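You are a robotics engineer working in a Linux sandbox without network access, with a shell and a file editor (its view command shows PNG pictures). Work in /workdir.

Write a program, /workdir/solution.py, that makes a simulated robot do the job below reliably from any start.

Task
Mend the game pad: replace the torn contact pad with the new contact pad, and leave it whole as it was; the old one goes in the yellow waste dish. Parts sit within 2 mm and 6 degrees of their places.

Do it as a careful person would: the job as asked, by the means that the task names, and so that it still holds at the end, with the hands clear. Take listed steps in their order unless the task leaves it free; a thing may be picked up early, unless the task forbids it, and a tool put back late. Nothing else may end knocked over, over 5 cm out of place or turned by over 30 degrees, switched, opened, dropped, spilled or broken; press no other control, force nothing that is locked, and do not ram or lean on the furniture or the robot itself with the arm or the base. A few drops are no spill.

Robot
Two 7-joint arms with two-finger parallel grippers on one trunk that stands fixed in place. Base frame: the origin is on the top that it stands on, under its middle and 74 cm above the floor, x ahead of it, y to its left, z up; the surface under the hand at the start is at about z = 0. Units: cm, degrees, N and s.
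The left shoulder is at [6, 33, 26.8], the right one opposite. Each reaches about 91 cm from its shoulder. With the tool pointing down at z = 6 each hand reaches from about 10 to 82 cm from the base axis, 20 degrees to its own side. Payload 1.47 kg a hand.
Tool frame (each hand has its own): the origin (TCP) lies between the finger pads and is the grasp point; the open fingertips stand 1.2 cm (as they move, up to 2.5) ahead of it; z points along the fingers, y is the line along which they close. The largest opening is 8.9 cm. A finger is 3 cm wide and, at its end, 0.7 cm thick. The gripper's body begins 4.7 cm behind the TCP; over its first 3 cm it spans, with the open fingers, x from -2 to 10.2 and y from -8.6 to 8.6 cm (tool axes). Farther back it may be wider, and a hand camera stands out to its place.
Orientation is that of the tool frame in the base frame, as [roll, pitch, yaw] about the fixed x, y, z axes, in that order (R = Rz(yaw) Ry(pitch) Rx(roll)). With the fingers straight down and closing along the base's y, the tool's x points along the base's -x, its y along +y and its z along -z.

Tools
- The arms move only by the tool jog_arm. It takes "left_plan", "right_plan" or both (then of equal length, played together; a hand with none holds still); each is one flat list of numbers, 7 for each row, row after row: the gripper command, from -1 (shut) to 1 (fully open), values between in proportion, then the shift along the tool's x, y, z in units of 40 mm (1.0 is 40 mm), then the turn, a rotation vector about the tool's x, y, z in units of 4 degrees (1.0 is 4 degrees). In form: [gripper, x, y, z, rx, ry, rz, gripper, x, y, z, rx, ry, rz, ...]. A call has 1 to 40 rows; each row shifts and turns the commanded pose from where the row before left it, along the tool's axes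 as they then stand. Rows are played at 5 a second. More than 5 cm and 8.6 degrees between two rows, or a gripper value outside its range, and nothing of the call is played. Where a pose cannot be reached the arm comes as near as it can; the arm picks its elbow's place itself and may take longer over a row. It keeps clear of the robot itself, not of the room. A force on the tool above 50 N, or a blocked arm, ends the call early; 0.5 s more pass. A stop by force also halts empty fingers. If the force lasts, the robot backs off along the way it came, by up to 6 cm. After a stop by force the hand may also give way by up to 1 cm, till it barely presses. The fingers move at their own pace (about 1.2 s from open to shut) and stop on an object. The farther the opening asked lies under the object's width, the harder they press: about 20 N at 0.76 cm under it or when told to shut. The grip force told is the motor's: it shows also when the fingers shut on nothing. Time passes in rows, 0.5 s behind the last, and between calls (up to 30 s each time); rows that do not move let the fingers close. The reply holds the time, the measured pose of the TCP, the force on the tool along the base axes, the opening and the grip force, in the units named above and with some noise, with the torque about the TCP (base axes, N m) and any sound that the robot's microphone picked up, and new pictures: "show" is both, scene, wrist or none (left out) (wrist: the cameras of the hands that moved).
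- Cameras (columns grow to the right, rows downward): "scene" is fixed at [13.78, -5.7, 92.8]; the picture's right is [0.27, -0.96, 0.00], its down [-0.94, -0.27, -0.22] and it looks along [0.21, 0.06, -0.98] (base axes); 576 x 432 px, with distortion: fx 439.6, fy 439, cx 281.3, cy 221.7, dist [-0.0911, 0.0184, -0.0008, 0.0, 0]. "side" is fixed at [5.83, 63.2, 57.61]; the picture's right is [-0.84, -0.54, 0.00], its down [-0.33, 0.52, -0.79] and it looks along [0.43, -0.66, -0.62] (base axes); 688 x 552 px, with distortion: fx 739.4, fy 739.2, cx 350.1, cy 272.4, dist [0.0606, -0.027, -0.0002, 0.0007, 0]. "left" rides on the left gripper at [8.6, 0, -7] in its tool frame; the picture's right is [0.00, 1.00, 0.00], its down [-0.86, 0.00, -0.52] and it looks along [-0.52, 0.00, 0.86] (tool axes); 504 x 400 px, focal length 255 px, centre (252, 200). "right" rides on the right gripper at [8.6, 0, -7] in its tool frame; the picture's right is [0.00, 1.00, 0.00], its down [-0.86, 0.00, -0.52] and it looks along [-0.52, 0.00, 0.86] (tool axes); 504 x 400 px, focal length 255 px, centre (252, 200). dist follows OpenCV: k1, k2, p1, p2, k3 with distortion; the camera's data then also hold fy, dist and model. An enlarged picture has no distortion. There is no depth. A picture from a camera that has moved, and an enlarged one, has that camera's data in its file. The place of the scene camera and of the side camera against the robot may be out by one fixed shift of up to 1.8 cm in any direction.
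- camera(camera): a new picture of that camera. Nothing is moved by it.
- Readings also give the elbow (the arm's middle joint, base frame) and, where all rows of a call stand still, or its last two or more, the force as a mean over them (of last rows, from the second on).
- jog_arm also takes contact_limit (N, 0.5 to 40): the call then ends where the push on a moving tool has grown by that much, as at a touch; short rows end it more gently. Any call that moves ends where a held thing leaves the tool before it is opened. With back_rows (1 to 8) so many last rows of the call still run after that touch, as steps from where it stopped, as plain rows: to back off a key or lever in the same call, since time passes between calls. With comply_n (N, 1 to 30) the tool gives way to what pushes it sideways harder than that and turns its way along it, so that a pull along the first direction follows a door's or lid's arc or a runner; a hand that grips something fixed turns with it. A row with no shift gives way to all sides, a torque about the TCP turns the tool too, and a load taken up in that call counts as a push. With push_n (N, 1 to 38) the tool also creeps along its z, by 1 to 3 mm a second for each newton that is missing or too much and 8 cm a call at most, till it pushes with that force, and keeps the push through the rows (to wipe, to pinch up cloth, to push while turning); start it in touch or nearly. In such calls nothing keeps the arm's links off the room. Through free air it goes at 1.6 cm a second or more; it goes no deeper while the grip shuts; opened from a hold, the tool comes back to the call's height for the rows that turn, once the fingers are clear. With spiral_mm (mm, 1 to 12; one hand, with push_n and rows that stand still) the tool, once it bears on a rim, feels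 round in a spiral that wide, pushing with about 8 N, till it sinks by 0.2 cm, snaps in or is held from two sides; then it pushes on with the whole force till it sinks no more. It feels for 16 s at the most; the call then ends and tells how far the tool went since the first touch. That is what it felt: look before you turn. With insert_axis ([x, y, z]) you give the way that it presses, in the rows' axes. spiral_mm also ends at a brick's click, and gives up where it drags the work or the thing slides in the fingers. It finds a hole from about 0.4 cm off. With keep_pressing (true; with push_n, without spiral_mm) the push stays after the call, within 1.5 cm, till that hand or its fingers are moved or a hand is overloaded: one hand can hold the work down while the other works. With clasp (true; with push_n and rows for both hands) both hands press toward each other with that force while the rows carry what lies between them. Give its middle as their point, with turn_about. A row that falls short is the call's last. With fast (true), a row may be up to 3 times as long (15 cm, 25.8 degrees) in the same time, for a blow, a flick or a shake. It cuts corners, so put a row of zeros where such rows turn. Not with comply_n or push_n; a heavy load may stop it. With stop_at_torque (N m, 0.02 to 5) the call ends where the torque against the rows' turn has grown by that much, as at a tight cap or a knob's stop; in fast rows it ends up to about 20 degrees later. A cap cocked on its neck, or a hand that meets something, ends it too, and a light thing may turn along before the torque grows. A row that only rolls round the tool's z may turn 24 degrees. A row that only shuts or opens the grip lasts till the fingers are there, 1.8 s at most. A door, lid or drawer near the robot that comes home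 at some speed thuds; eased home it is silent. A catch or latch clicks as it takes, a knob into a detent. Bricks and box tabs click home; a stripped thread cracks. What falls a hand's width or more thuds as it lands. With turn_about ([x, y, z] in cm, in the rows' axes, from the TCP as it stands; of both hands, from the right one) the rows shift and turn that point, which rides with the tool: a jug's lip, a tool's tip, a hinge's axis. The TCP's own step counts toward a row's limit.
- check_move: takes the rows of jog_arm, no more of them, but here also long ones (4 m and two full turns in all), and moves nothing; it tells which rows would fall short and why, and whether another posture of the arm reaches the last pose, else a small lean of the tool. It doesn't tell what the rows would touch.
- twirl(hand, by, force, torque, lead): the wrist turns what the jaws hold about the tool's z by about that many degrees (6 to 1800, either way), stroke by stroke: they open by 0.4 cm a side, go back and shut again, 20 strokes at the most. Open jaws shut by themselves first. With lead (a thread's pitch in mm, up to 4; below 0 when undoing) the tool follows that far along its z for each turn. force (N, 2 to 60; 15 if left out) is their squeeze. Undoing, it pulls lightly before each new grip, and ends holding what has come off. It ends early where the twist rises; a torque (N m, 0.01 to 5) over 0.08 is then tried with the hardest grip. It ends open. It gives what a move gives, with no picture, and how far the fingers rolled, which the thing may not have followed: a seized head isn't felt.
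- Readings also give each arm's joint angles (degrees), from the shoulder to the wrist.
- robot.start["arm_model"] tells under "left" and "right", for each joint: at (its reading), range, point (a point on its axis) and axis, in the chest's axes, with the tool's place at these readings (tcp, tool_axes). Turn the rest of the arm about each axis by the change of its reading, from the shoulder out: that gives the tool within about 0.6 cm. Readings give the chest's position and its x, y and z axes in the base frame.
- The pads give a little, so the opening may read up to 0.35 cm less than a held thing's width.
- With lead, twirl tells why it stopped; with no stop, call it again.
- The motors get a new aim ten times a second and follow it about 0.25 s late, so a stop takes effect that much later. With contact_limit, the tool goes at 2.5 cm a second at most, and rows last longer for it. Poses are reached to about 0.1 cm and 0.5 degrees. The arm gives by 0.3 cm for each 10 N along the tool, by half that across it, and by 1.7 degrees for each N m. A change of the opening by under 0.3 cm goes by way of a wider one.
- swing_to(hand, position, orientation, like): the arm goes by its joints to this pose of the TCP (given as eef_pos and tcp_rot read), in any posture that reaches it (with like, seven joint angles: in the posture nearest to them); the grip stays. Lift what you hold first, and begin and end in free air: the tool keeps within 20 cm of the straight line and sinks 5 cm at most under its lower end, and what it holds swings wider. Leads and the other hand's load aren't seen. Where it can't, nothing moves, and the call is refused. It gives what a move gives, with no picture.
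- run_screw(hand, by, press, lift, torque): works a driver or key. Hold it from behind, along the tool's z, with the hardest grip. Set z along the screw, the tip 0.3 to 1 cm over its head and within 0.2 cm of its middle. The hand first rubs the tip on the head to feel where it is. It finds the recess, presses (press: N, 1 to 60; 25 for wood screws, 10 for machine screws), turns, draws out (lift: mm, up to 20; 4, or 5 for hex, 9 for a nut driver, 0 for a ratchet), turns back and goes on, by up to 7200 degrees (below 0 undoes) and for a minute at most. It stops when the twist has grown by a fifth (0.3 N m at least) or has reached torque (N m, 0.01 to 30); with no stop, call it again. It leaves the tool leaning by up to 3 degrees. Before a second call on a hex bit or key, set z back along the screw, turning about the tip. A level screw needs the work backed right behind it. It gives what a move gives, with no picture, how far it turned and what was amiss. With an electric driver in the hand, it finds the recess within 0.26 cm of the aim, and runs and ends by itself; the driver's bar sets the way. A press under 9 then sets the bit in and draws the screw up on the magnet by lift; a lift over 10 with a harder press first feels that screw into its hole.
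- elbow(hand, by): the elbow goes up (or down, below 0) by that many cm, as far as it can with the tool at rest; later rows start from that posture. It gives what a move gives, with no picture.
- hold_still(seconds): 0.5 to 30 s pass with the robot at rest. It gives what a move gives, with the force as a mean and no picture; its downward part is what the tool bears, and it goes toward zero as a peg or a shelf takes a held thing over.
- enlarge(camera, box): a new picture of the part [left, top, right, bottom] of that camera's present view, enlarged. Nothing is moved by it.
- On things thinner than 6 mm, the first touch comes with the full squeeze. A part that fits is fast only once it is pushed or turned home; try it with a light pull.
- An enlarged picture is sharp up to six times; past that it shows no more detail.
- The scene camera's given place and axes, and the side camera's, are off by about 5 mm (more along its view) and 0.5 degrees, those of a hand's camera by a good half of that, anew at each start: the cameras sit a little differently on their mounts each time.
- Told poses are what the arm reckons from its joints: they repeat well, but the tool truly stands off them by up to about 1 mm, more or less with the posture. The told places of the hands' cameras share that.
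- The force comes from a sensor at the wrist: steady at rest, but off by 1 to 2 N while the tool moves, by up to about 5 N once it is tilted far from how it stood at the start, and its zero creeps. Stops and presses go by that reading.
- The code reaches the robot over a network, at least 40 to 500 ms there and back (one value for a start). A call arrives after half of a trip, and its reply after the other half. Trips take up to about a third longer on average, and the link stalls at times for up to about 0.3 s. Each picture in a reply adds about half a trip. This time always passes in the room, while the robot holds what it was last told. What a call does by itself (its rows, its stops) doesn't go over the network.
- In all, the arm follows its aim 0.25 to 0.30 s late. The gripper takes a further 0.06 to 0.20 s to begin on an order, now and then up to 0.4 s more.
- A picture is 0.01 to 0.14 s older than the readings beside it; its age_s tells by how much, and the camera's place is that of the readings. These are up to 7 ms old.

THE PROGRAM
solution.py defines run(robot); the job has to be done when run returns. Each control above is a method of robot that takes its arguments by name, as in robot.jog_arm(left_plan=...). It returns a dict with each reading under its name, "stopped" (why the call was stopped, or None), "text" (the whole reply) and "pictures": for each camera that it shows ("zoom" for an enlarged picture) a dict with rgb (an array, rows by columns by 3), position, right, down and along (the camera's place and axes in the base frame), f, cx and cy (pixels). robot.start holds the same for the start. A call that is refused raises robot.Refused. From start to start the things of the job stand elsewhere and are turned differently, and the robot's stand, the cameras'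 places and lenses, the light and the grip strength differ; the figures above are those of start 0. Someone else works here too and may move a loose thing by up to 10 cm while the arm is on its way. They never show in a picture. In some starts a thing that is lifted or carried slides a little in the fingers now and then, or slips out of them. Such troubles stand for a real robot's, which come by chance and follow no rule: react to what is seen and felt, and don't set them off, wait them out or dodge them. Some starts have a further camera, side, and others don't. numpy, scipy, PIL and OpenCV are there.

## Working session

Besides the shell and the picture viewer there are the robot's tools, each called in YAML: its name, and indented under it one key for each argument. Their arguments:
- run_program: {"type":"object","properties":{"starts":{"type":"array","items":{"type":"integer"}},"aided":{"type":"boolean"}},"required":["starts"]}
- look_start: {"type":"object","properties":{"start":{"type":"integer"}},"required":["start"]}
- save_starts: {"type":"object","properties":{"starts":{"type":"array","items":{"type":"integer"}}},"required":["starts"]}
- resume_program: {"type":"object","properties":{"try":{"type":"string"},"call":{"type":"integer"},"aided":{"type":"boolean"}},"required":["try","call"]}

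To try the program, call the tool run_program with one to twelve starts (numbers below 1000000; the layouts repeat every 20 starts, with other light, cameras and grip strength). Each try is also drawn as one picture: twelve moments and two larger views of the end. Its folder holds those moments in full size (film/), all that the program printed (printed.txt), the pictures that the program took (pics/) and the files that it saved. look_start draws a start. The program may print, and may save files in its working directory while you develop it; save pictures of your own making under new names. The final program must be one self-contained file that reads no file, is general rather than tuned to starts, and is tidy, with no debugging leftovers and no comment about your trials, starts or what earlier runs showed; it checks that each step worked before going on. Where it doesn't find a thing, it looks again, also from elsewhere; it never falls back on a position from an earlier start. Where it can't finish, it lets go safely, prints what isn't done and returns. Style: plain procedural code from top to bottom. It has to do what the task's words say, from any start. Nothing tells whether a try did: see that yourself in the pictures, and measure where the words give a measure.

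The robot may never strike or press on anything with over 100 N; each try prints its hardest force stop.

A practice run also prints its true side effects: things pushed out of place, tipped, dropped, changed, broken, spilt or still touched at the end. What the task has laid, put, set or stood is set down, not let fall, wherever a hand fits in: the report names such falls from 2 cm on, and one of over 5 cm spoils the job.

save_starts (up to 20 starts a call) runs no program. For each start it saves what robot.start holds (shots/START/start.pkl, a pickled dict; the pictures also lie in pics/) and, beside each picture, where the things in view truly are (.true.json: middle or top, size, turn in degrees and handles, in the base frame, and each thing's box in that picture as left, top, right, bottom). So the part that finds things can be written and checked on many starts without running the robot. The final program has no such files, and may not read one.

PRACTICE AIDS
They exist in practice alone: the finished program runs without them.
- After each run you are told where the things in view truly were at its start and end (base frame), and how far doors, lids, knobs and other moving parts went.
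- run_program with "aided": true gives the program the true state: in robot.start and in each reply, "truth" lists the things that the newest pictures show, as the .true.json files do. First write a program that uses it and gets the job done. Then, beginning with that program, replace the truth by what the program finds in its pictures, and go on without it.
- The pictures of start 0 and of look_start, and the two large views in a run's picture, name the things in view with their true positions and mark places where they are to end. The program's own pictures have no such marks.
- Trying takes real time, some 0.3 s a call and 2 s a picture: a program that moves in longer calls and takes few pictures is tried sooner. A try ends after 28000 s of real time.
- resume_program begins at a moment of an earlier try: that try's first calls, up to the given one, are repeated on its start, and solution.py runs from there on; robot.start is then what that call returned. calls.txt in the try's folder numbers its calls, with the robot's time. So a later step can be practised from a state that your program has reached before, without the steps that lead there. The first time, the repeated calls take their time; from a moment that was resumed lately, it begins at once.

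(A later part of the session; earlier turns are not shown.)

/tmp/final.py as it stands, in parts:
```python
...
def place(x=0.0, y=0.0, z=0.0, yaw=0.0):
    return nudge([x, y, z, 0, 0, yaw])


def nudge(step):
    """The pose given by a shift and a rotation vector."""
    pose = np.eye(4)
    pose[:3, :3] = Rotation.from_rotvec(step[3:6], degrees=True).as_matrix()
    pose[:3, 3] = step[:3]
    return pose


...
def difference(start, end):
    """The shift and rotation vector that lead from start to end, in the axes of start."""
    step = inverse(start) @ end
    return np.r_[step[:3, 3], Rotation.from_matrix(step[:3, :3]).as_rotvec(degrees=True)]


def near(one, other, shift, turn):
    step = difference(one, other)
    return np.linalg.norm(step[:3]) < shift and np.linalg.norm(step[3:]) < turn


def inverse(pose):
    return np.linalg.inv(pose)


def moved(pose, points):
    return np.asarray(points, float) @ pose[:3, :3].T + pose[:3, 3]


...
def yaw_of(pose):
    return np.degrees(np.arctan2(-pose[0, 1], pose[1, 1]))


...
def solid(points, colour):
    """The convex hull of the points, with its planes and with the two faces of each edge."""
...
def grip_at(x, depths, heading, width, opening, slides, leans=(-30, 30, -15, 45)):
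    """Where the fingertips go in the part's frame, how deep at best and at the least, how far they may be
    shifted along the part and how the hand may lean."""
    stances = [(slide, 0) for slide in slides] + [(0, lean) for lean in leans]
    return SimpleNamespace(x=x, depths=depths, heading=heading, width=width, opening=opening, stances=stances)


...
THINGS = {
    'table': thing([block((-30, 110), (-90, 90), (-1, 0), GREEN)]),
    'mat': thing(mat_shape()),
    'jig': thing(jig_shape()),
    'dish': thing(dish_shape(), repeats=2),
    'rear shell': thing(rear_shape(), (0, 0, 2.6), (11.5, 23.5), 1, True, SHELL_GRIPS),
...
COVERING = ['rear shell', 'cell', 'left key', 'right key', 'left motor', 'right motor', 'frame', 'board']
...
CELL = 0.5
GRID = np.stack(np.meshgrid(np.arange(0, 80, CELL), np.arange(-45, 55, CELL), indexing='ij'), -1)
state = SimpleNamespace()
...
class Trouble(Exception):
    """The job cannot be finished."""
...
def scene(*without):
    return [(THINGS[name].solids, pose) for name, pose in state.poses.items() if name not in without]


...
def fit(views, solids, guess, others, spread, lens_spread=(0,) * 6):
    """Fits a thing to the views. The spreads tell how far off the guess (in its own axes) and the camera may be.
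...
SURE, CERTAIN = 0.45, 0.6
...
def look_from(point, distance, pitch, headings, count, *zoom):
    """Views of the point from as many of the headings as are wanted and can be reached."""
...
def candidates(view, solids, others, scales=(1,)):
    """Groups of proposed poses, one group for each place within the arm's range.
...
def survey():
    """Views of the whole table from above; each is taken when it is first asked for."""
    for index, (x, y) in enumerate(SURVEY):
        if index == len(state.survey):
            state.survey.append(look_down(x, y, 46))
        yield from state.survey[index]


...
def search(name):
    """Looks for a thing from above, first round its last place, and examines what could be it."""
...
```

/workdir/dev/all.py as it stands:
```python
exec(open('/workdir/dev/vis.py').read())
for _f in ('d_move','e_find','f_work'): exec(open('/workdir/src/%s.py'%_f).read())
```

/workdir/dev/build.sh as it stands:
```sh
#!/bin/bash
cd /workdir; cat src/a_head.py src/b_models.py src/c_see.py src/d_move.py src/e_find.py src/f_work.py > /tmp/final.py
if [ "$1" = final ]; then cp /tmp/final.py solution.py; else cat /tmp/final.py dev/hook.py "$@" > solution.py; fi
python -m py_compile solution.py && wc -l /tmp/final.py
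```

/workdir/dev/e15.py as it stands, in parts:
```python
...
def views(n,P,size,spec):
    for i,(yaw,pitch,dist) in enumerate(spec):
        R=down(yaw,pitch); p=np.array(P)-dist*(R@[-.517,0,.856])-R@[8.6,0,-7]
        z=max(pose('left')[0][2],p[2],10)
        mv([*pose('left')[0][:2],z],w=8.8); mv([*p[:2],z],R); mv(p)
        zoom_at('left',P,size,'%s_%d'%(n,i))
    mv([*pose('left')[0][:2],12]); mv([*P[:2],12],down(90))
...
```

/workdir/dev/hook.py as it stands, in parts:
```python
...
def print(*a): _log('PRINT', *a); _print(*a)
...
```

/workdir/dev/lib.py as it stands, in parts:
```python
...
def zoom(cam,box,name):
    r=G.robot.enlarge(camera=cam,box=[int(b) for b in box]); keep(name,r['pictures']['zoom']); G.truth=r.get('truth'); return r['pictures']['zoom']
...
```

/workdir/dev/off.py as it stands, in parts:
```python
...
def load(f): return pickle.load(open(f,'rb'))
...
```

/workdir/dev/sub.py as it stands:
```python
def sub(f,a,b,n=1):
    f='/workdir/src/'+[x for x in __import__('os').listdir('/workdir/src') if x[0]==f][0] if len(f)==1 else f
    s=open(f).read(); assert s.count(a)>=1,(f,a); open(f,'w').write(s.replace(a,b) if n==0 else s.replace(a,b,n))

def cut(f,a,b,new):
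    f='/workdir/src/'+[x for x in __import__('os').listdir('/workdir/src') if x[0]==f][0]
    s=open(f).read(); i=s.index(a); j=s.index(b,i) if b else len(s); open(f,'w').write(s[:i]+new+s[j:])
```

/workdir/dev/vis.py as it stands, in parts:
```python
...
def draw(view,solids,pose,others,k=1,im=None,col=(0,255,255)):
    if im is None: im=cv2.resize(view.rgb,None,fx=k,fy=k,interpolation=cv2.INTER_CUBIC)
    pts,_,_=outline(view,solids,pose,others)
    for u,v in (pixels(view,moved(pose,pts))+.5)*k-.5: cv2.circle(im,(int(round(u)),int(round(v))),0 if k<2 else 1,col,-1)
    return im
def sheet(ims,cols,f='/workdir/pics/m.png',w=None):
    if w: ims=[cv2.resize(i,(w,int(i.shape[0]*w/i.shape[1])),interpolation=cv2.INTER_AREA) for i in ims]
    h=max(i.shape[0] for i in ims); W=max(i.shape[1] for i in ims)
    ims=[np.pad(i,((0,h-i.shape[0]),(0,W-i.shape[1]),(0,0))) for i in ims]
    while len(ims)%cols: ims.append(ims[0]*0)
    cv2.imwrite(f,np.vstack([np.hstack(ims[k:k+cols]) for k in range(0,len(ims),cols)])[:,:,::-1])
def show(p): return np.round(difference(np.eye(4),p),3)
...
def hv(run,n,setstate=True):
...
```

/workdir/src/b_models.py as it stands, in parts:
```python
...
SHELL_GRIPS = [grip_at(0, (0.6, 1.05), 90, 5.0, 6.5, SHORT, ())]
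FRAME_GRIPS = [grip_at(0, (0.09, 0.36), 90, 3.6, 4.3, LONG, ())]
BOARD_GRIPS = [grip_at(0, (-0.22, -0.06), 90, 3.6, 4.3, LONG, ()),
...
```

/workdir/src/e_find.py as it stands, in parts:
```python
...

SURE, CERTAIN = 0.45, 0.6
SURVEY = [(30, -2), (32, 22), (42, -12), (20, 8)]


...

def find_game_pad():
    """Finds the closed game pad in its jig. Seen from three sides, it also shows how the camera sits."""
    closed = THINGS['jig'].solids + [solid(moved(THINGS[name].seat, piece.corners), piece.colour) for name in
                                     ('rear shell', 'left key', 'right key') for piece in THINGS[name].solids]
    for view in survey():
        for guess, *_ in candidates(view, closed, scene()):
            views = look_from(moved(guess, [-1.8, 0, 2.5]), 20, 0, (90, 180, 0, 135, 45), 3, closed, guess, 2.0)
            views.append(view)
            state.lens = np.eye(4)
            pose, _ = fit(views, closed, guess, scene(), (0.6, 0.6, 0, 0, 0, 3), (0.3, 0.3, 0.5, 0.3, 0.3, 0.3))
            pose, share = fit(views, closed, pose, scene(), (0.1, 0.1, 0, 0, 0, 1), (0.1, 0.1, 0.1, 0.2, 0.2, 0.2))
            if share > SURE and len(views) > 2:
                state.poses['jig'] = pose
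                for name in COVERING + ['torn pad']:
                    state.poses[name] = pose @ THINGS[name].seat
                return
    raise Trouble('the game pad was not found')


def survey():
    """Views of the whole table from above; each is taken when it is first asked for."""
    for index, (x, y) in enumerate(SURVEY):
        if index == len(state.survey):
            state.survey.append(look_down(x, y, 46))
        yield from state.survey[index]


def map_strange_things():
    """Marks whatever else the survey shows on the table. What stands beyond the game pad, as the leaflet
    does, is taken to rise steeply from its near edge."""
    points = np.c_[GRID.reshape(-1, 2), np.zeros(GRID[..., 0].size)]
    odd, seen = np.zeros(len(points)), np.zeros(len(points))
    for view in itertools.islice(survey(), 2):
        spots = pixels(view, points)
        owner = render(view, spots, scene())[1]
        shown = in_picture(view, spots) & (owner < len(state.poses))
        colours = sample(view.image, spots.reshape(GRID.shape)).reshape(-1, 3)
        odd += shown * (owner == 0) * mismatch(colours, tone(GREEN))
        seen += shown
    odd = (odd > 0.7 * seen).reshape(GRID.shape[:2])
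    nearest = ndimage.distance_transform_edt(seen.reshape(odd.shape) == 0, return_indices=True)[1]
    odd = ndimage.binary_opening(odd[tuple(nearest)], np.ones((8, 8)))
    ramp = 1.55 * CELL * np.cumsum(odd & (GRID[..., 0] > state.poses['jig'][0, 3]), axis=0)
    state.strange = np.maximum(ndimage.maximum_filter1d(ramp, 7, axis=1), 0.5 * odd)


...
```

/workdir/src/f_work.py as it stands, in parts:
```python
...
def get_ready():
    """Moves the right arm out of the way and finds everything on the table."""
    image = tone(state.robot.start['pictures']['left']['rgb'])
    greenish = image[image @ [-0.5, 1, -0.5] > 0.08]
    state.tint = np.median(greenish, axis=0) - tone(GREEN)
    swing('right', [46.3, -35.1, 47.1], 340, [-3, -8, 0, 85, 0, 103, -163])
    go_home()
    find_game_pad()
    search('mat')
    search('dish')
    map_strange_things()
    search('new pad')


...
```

```bash
cd /workdir && cat > /tmp/c76.py <<'E'
exec(open('/workdir/dev/all.py').read())
run=sys.argv[1]
vs=[hv(run,n) for n in (2,3,4,1)]
v=hv(run,4); nm,g,p,sp,nv=v.fits[0]
closed = THINGS['jig'].solids + [solid(moved(THINGS[name].seat, piece.corners), piece.colour) for name in ('rear shell', 'left key', 'right key') for piece in THINGS[name].solids]
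print(show(g), show(p))
state.lens=hv(run,5).p['lens']; state.poses={'table':np.eye(4)}
sheet([draw(w,closed,v.fits[-1][2],scene()) for w in vs],2)
for w in vs: print(np.round(w.camera[:3,3],1), round(yaw_of(w.tool)), w.f)
E
python /tmp/c76.py 041_start76
```

```text
[35.841  5.039 -0.     0.     0.     0.   ] [36.601  5.547 -0.     0.     0.    -0.325]
[34.  -5.3 19.6] 90 374.0
[44.4  5.  19.6] 180 398.9
[23.7  5.1 19.7] 0 408.5
[29.8 -2.  46. ] 90 255.3
```

View /workdir/pics/m.png

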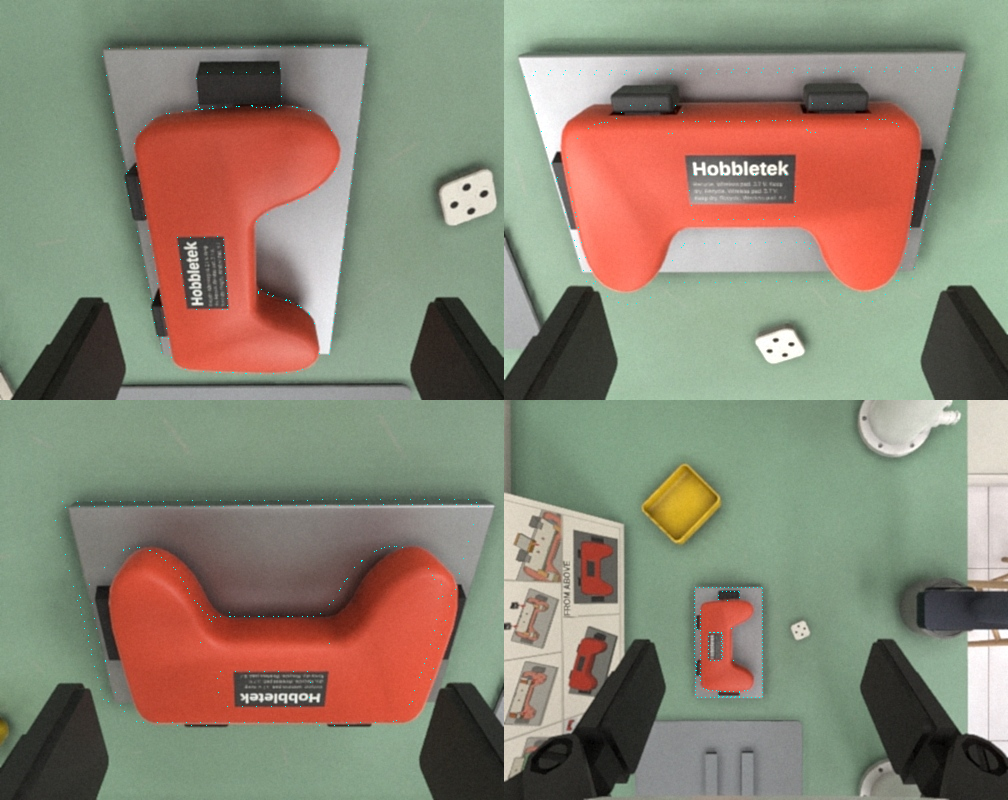

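```bash
cd /workdir && grep -h "closed share" runs/0{2,3,4}*/log.txt | awk 'NR%2==0{print $5}' | sort | uniq -c | tr '\n' ' '; echo; nproc; python - <<'E'
import glob,re,numpy as np
L={}
for f in glob.glob('/workdir/runs/0[234]*/log.txt'):
    l=[x for x in open(f) if 'closed share' in x]
    if len(l)>=2:
        s=re.findall(r'\[(.*?)\]',l[1])[1]; L[f.split('start')[1].split('/')[0]]=[float(x) for x in s.replace('|','').split()]
A=np.array(list(L.values())); print(len(A),A.mean(0).round(2),A.std(0).round(2),np.abs(A).max(0))
E
```

```text
      1 0.60       1 0.77       1 0.78       1 0.79       6 0.80       6 0.81      18 0.82      18 0.83      23 0.84      16 0.85       4 0.86       1 0.88 
2
40 [-0.    0.04 -0.09  0.03 -0.05 -0.09] [0.19 0.18 0.28 0.18 0.22 0.22] [0.43 0.44 0.69 0.4  0.7  0.5 ]
```

```bash
cd /workdir && cat > dev/calib.py <<'E'
exec(open('/workdir/dev/all.py').read())
import os,re
closed = THINGS['jig'].solids + [solid(moved(THINGS[name].seat, piece.corners), piece.colour) for name in ('rear shell', 'left key', 'right key') for piece in THINGS[name].solids]
def old(views,guess):
    state.lens=np.eye(4)
    pose,_=fit(views,closed,guess,scene(),(0.6,0.6,0,0,0,3),(0.3,0.3,0.5,0.3,0.3,0.3))
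    pose,share=fit(views,closed,pose,scene(),(0.1,0.1,0,0,0,1),(0.1,0.1,0.1,0.2,0.2,0.2)); return pose,share,1
def new(views,guess):
    results=[]
    for x,y in itertools.product((0,0.6,-0.6),repeat=2):
        state.lens=place(x,y)
        pose,_=fit(views[-1:],closed,guess,scene(),(0.6,0.6,0,0,0,3))
        pose,_=fit(views,closed,pose,scene(),(0.6,0.6,0,0,0,3),(0.3,0.3,0.5,0.3,0.3,0.3))
        pose,share=fit(views,closed,pose,scene(),(0.1,0.1,0,0,0,1),(0.1,0.1,0.1,0.2,0.2,0.2))
        results.append((share,pose,state.lens))
        if share>0.75: break
    share,pose,state.lens=max(results,key=lambda r:r[0]); return pose,share,len(results)
runs={}
for f in sorted(glob.glob('/workdir/runs/0[234]*/v004.fit')): runs[f.split('start')[1].split('/')[0]]=f.split('/')[-2]
rng=np.random.default_rng(int(sys.argv[2])); k=float(sys.argv[1])
for s,run in runs.items():
    try: vs=[hv(run,n) for n in (2,3,4,1)]; lens=hv(run,5).p['lens']
    except Exception as e: continue
    if not vs[2].fits or vs[2].fits[0][0]!='closed': continue
    truth=vs[2].fits[-1][2]; guess=vs[2].fits[0][1]; state.poses={'table':np.eye(4)}
    if s=='76':
        truth,sh,n=new(vs,guess); lens=state.lens; print('76',show(truth),show(lens),sh,n)
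    err=nudge(k*rng.normal(size=6)*[.2,.2,.3,.25,.25,.25])
    for v in vs: v.camera=v.camera@lens@inverse(err)
    state.lens=np.eye(4); state.strange=np.zeros(GRID.shape[:2])
    g=[g[0] for g in candidates(vs[-1],closed,scene()) if near(g[0],truth,4,40)]
    if not g: print(s,'no candidate'); continue
    out=[]
    for f in (old,new):
        t=time.process_time(); p,sh,n=f(vs,g[0]); d=difference(truth,p); e=np.linalg.norm(d[:3])
        out.append('%s e%.2f s%.2f n%d %.0fs'%('BAD' if e>.1 else 'ok ',e,sh,n,time.process_time()-t))
    if 'BAD' in ''.join(out) or 'n1' not in out[1]: print(s,np.round(difference(np.eye(4),err),1),'guess off %.1f'%np.linalg.norm(difference(truth,g[0])[:3]),*out,flush=True)
print('done',len(runs))
E
(OMP_NUM_THREADS=1 python dev/calib.py 1.5 1 > /tmp/c1.txt 2>&1 &  OMP_NUM_THREADS=1 python dev/calib.py 2.2 2 > /tmp/c2.txt 2>&1; wait); cat /tmp/c1.txt /tmp/c2.txt
```

```text
17 [-0.8 -0.6 -0.1 -0.2  0.1  0.1] guess off 1.3 BAD e0.41 s0.64 n1 1s ok  e0.01 s0.82 n3 2s
4 [ 0.6 -0.3 -0.2  0.8  0.2  0.2] guess off 1.0 ok  e0.00 s0.80 n1 1s ok  e0.01 s0.79 n3 2s
3 [ 0.5 -0.5 -1.1  0.2  1.  -0.4] guess off 0.9 BAD e0.70 s0.62 n1 1s ok  e0.01 s0.84 n3 2s
76 [36.993  5.928 -0.     0.     0.    -0.472] [-0.099  0.245  0.221 -0.4   -0.756  0.434] 0.843937575030012 1
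done 40
17 [-0.4  0.3  1.4 -0.9 -1.  -0.8] guess off 1.7 BAD e1.52 s0.59 n1 1s ok  e0.02 s0.83 n8 5s
22 [-0.8  0.5  0.7 -0.8  0.1  0.7] guess off 1.7 BAD e1.56 s0.58 n1 1s ok  e0.00 s0.86 n8 5s
24 [-0.3  0.2 -0.1 -0.7 -0.5  1. ] guess off 1.6 BAD e0.80 s0.59 n1 1s ok  e0.00 s0.82 n2 1s
7 [ 0.6 -0.4  0.4 -0.2  1.1 -0. ] guess off 1.3 ok  e0.00 s0.83 n1 1s ok  e0.00 s0.82 n4 2s
40 [-0.7  0.3 -0.6  0.9 -0.2  0.6] guess off 1.4 BAD e0.48 s0.63 n1 1s ok  e0.01 s0.84 n1 1s
45 [ 0.5  0.2 -1.3  0.1 -0.7  0.6] guess off 1.5 BAD e0.77 s0.42 n1 0s ok  e0.00 s0.83 n1 1s
49 [ 0.6 -0.8  0.3 -0.3  0.5 -0.5] guess off 0.9 BAD e0.43 s0.63 n1 1s ok  e0.00 s0.79 n3 2s
52 [-0.4  0.5  0.9 -0.7  1.3  0.4] guess off 1.4 BAD e1.23 s0.43 n1 1s ok  e0.00 s0.83 n1 1s
3088 [ 0.5 -0.3 -0.3  1.6  1.2  0.5] guess off 1.3 BAD e1.21 s0.53 n1 0s ok  e0.01 s0.83 n6 3s
76 [36.993  5.928 -0.     0.     0.    -0.472] [-0.099  0.245  0.221 -0.4   -0.756  0.434] 0.843937575030012 1
done 40
```

```bash
cd /workdir && python - <<'E'
import glob,re,json,numpy as np
Z=[];O=[]
for f in sorted(glob.glob('runs/0[34]*/log.txt')):
    L=open(f).read().split('\n')
    for i,l in enumerate(L):
        if l.startswith('bring frame aside'):
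            for j in range(i,i+30):
                m=re.search(r'touch 4 ok off \S+ \S+ (\S+)',L[j])
                if m and len(O)==len(Z): O.append(float(m[1]))
                m=re.search(r'-> \w+ o=(\S+).*tool \((\S+) (\S+) (\S+) y',L[j])
                if m: Z.append(float(m[4])); break
            O=O[:len(Z)]
print(len(Z),np.round(np.percentile(Z,[0,5,25,50,75,95,100]),2),np.round(np.percentile(O,[0,5,50,95,100]),2))
for f in sorted(glob.glob('runs/040_start3088/pics/1[4-9]*.json')):
    d=json.load(open(f)); 
    p=d.get('position') or d.get('camera',{}).get('position'); print(f[-13:],p,end='; ')
E
grep -n "frame" -A12 runs/041_start3088/log.txt | sed -n 1,22p | cut -c1-150
```

```text
37 [5.52 5.54 5.56 5.59 5.6  5.65 5.67] [-0.07 -0.06  0.    0.06  0.1 ]
140_zoom.json [19.22, 16.44, 15.09]; 146_zoom.json [19.26, 16.22, 12.04]; 148_zoom.json [19.26, 16.24, 12.04]; 151_zoom.json [35.38, 21.05, 14.31]; 159_zoom.json [35.42, 21.05, 14.74]; 162_zoom.json [19.1, 5.72, 15.14]; 167_zoom.json [19.28, 5.72, 12.13]; 169_zoom.json [19.31, 5.52, 12.14]; 172_zoom.json [35.45, 0.96, 14.48]; 180_zoom.json [44.04, 1.11, 27.93]; 184_zoom.json [43.88, -7.84, 15.27]; 187_zoom.json [52.68, 0.95, 15.35]; 194_zoom.json [35.5, 0.84, 9.82]; 196_zoom.json [35.5, 0.82, 9.83]; 199_zoom.json [35.36, 1.06, 14.46]; 156:bring frame aside t=205 j3=14
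157:  fit v044 frame share 0.96 (31.92 10.90 3.06 y-0.3 t0.0) [0.03 -0.05 0.00 | 0.0 0.0 -0.1]  
158:  pick frame False t=209 j3=12
159-    grip c0 w3.6 l0 r0 h0
160-    move t=214 touch 4 ok off 0.04 -0.07 -0.00 F [-0.1, 0.2, 0.2] o 4.32  
161:    fit v045 frame share 0.96 (31.92 10.92 3.06 y-0.2 t0.0) [-0.01 0.02 0.00 | 0.0 0.0 0.1]  
162:    fit v046 frame share 0.94 (31.92 10.91 3.06 y-0.3 t0.3) [0.03 -0.00 -0.00 | -0.0 -0.0 -0.3]  
163-    -> False o=3.60 g=28 F=[0.7, -2.5, 0.1] tool (31.98 10.83 5.59 y90.0 t0.2)
164-  lay_aside t=216 j3=13
165-    carry (18.50 8.00 -0.00 y-0.2 t0.0) t=216 j3=13
166-      move t=219 touch None ok off -0.01 0.11 -0.08 F [0.1, 0.2, 0.3] o 3.6 HEARD: POP 
167-      kept_in_hand t=219 j3=24
168-        like v047 0.72 max 0.72 at 0.00
169-        -> True
170-      -> True
171-    move t=223 touch 3 STOP off -0.07 -0.04 0.61 F [0.3, -0.1, 1.0] o 3.6  
172:  fit v048 frame share 0.88 (18.33 7.94 -0.00 y-0.1 t0.0) [-0.17 -0.06 0.00 | 0.0 0.0 0.1]  
173-bring board aside t=227 j3=24
174-  fit v049 board share 0.90 (31.83 10.98 2.90 y0.3 t0.0) [-0.06 0.04 0.00 | 0.0 0.0 0.5]  
175-  pick board False t=230 j3=12
176-    grip c0 w3.6 l0 r0 h0
177-    move t=234 touch 4 ok off -0.00 0.04 0.05 F [-0.2, 0.1, 0.6] o 4.25  
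```

```bash
cd /workdir && python - <<'E'
import glob,json,cv2,numpy as np
fs=sorted(glob.glob('runs/040_start3088/pics/2[0-9][0-9]*.png'))
ims=[]
for f in fs:
    d=json.load(open(f[:-3]+'json')); print(f[-12:],d.get('position'),end='; ')
for f in fs[1:10]:
    im=cv2.resize(cv2.imread(f),(400,317),interpolation=cv2.INTER_AREA); cv2.putText(im,f[-12:-4],(4,16),0,.5,(0,255,255),1); ims.append(im)
cv2.imwrite('pics/m.png',np.vstack([np.hstack(ims[k:k+3]) for k in (0,3,6)]))
E
grep -h "closed share" runs/041_start3088/log.txt; python - <<'E'
import re
L=open('/workdir/runs/041_start3088/log.txt').read().split('\n')
print([ (re.search(r'off \S+ \S+ (\S+)',l)[1]) for l in L if 'touch 3 STOP' in l])
E
```

```text
207_zoom.png [35.46, 0.92, 14.72]; 210_zoom.png [31.86, 2.32, 15.33]; 216_zoom.png [31.84, 2.29, 12.53]; 218_zoom.png [31.8, 2.3, 12.56]; 222_zoom.png [18.58, -0.6, 14.03]; 230_zoom.png [18.39, -0.58, 14.52]; 233_zoom.png [31.88, 2.25, 15.04]; 237_zoom.png [31.77, 10.96, 28.02]; 240_left.png [29.96, -1.94, 39.94]; 244_left.png [31.88, 22.1, 39.99]; 247_left.png [41.91, -12.04, 39.97]; 250_left.png [19.95, 8.06, 39.99]; fit v004 closed share 0.83 (31.89 10.94 -0.00 y-0.2 t0.0) [0.23 1.05 0.00 | 0.0 0.0 -0.2] [0.09 0.14 -0.47 | -0.2 0.0 0.3] 
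fit v004 closed share 0.83 (31.89 10.94 -0.00 y-0.2 t0.0) [0.00 -0.00 0.00 | 0.0 0.0 -0.0] [0.09 0.14 -0.47 | -0.2 0.0 0.3] 
['0.59', '0.67', '0.61', '0.59', '0.60', '0.58', '0.61', '0.63', '0.57', '0.46', '0.44', '0.47', '0.47', '0.49', '0.47', '0.47', '0.39', '0.47']
```

View /workdir/pics/m.png

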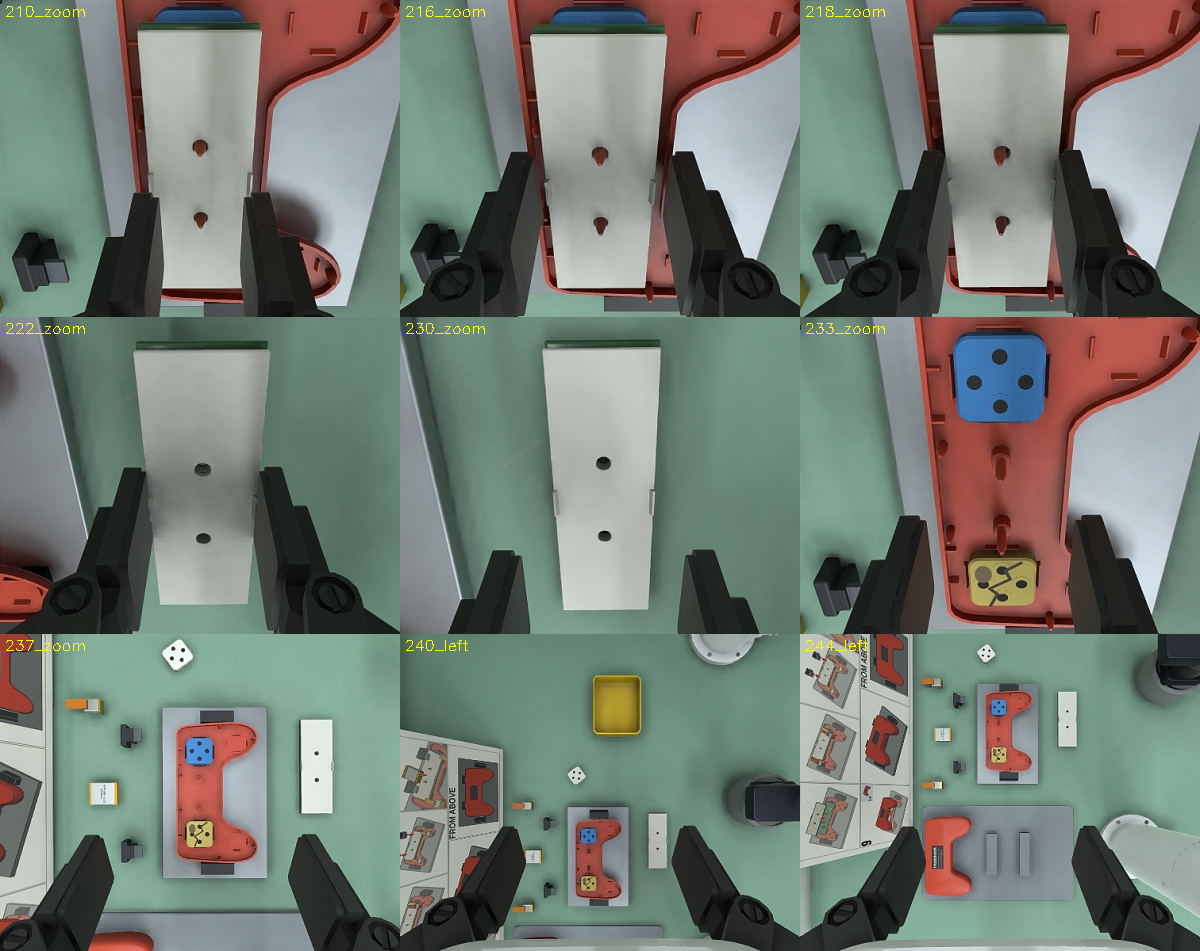

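```bash
cd /workdir && python - <<'E'
exec(open('dev/sub.py').read())
sub('b','grip_at(0, (0.09, 0.36), 90','grip_at(0, (0.2, 0.36), 90')
cut('e','def find_game_pad','def survey','''def calibrate(views, solids, guess):
    """Fits a thing together with the camera's seat on its mount, from several first guesses at the latter."""
    results = []
    for x, y in itertools.product((0, 0.6, -0.6), repeat=2):
        state.lens = place(x, y)
        pose, _ = fit(views[-1:], solids, guess, scene(), (0.6, 0.6, 0, 0, 0, 3))
        pose, _ = fit(views, solids, pose, scene(), (0.6, 0.6, 0, 0, 0, 3), (0.3, 0.3, 0.5, 0.3, 0.3, 0.3))
        pose, share = fit(views, solids, pose, scene(), (0.1, 0.1, 0, 0, 0, 1), (0.1, 0.1, 0.1, 0.2, 0.2, 0.2))
        results.append((pose, share, state.lens))
        if share > 0.77:
            break
    return max(results, key=lambda result: result[1])


def find_game_pad():
    """Finds the closed game pad in its jig. Seen from three sides, it also shows how the camera sits."""
    closed = THINGS['jig'].solids + [solid(moved(THINGS[name].seat, piece.corners), piece.colour) for name in
                                     ('rear shell', 'left key', 'right key') for piece in THINGS[name].solids]
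    for view in survey():
        for guess, *_ in candidates(view, closed, scene()):
            views = look_from(moved(guess, [-1.8, 0, 2.5]), 20, 0, (90, 180, 0, 135, 45), 3, closed, guess, 2.0)
            pose, share, lens = calibrate(views + [view], closed, guess)
            if share > 0.68 and len(views) > 1:
                state.lens, state.poses['jig'] = lens, pose
                for name in COVERING + ['torn pad']:
                    state.poses[name] = pose @ THINGS[name].seat
                return
            state.lens = np.eye(4)
    raise Trouble('the game pad was not found')


''')
sub('e','SURE, CERTAIN = 0.45, 0.6\n','SURE, CERTAIN = 0.45, 0.6\nSTEEP = 1.55\n')
sub('e','ramp = 1.55 * CELL','ramp = STEEP * CELL')
sub('f','''    """Moves the right arm out of the way and finds everything on the table."""''','''    """Moves the right arm out of the way and finds everything on the table. Until the table is mapped,
    the hand keeps away from what may stand beyond the game pad."""''')
sub('f','''    find_game_pad()
''','''    find_game_pad()
    state.strange = STEEP * np.maximum(GRID[..., 0] - state.poses['jig'][0, 3] - 17, 0)
''')
E
python - <<'E'
import pickle,glob,numpy as np
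for f in sorted(glob.glob('/workdir/runs/03[58]*/end.pkl'))[:10]:
    d=pickle.load(open(f,'rb')); s=d['strange']; j=d['poses']['jig']; iy=int((j[1,3]+45)/.5)
    print(round(np.argmax(s[:,iy]>0.6)*.5-j[0,3],1),end=' ')
E
python - <<'E'
import glob,cv2,numpy as np,json
fs=sorted(glob.glob('/workdir/runs/040_start77/pics/*zoom.png'))
c=[f for f in fs if json.load(open(f[:-3]+'json'))['position'][1]<-5 and 25<json.load(open(f[:-3]+'json'))['position'][0]<45 and int(f.split('/')[-1][:3])>200]
print([f[-12:] for f in c]); cv2.imwrite('/workdir/pics/m.png',np.hstack([cv2.resize(cv2.imread(f),(300,238),interpolation=cv2.INTER_AREA) for f in c[-5:]]))
E
dev/build.sh
```

```text
17.5 17.5 17.5 17.5 17.6 17.5 17.5 17.4 17.5 17.5 ['240_zoom.png', '243_zoom.png', '247_zoom.png', '261_zoom.png', '263_zoom.png', '270_zoom.png']
1395 /tmp/final.py
```

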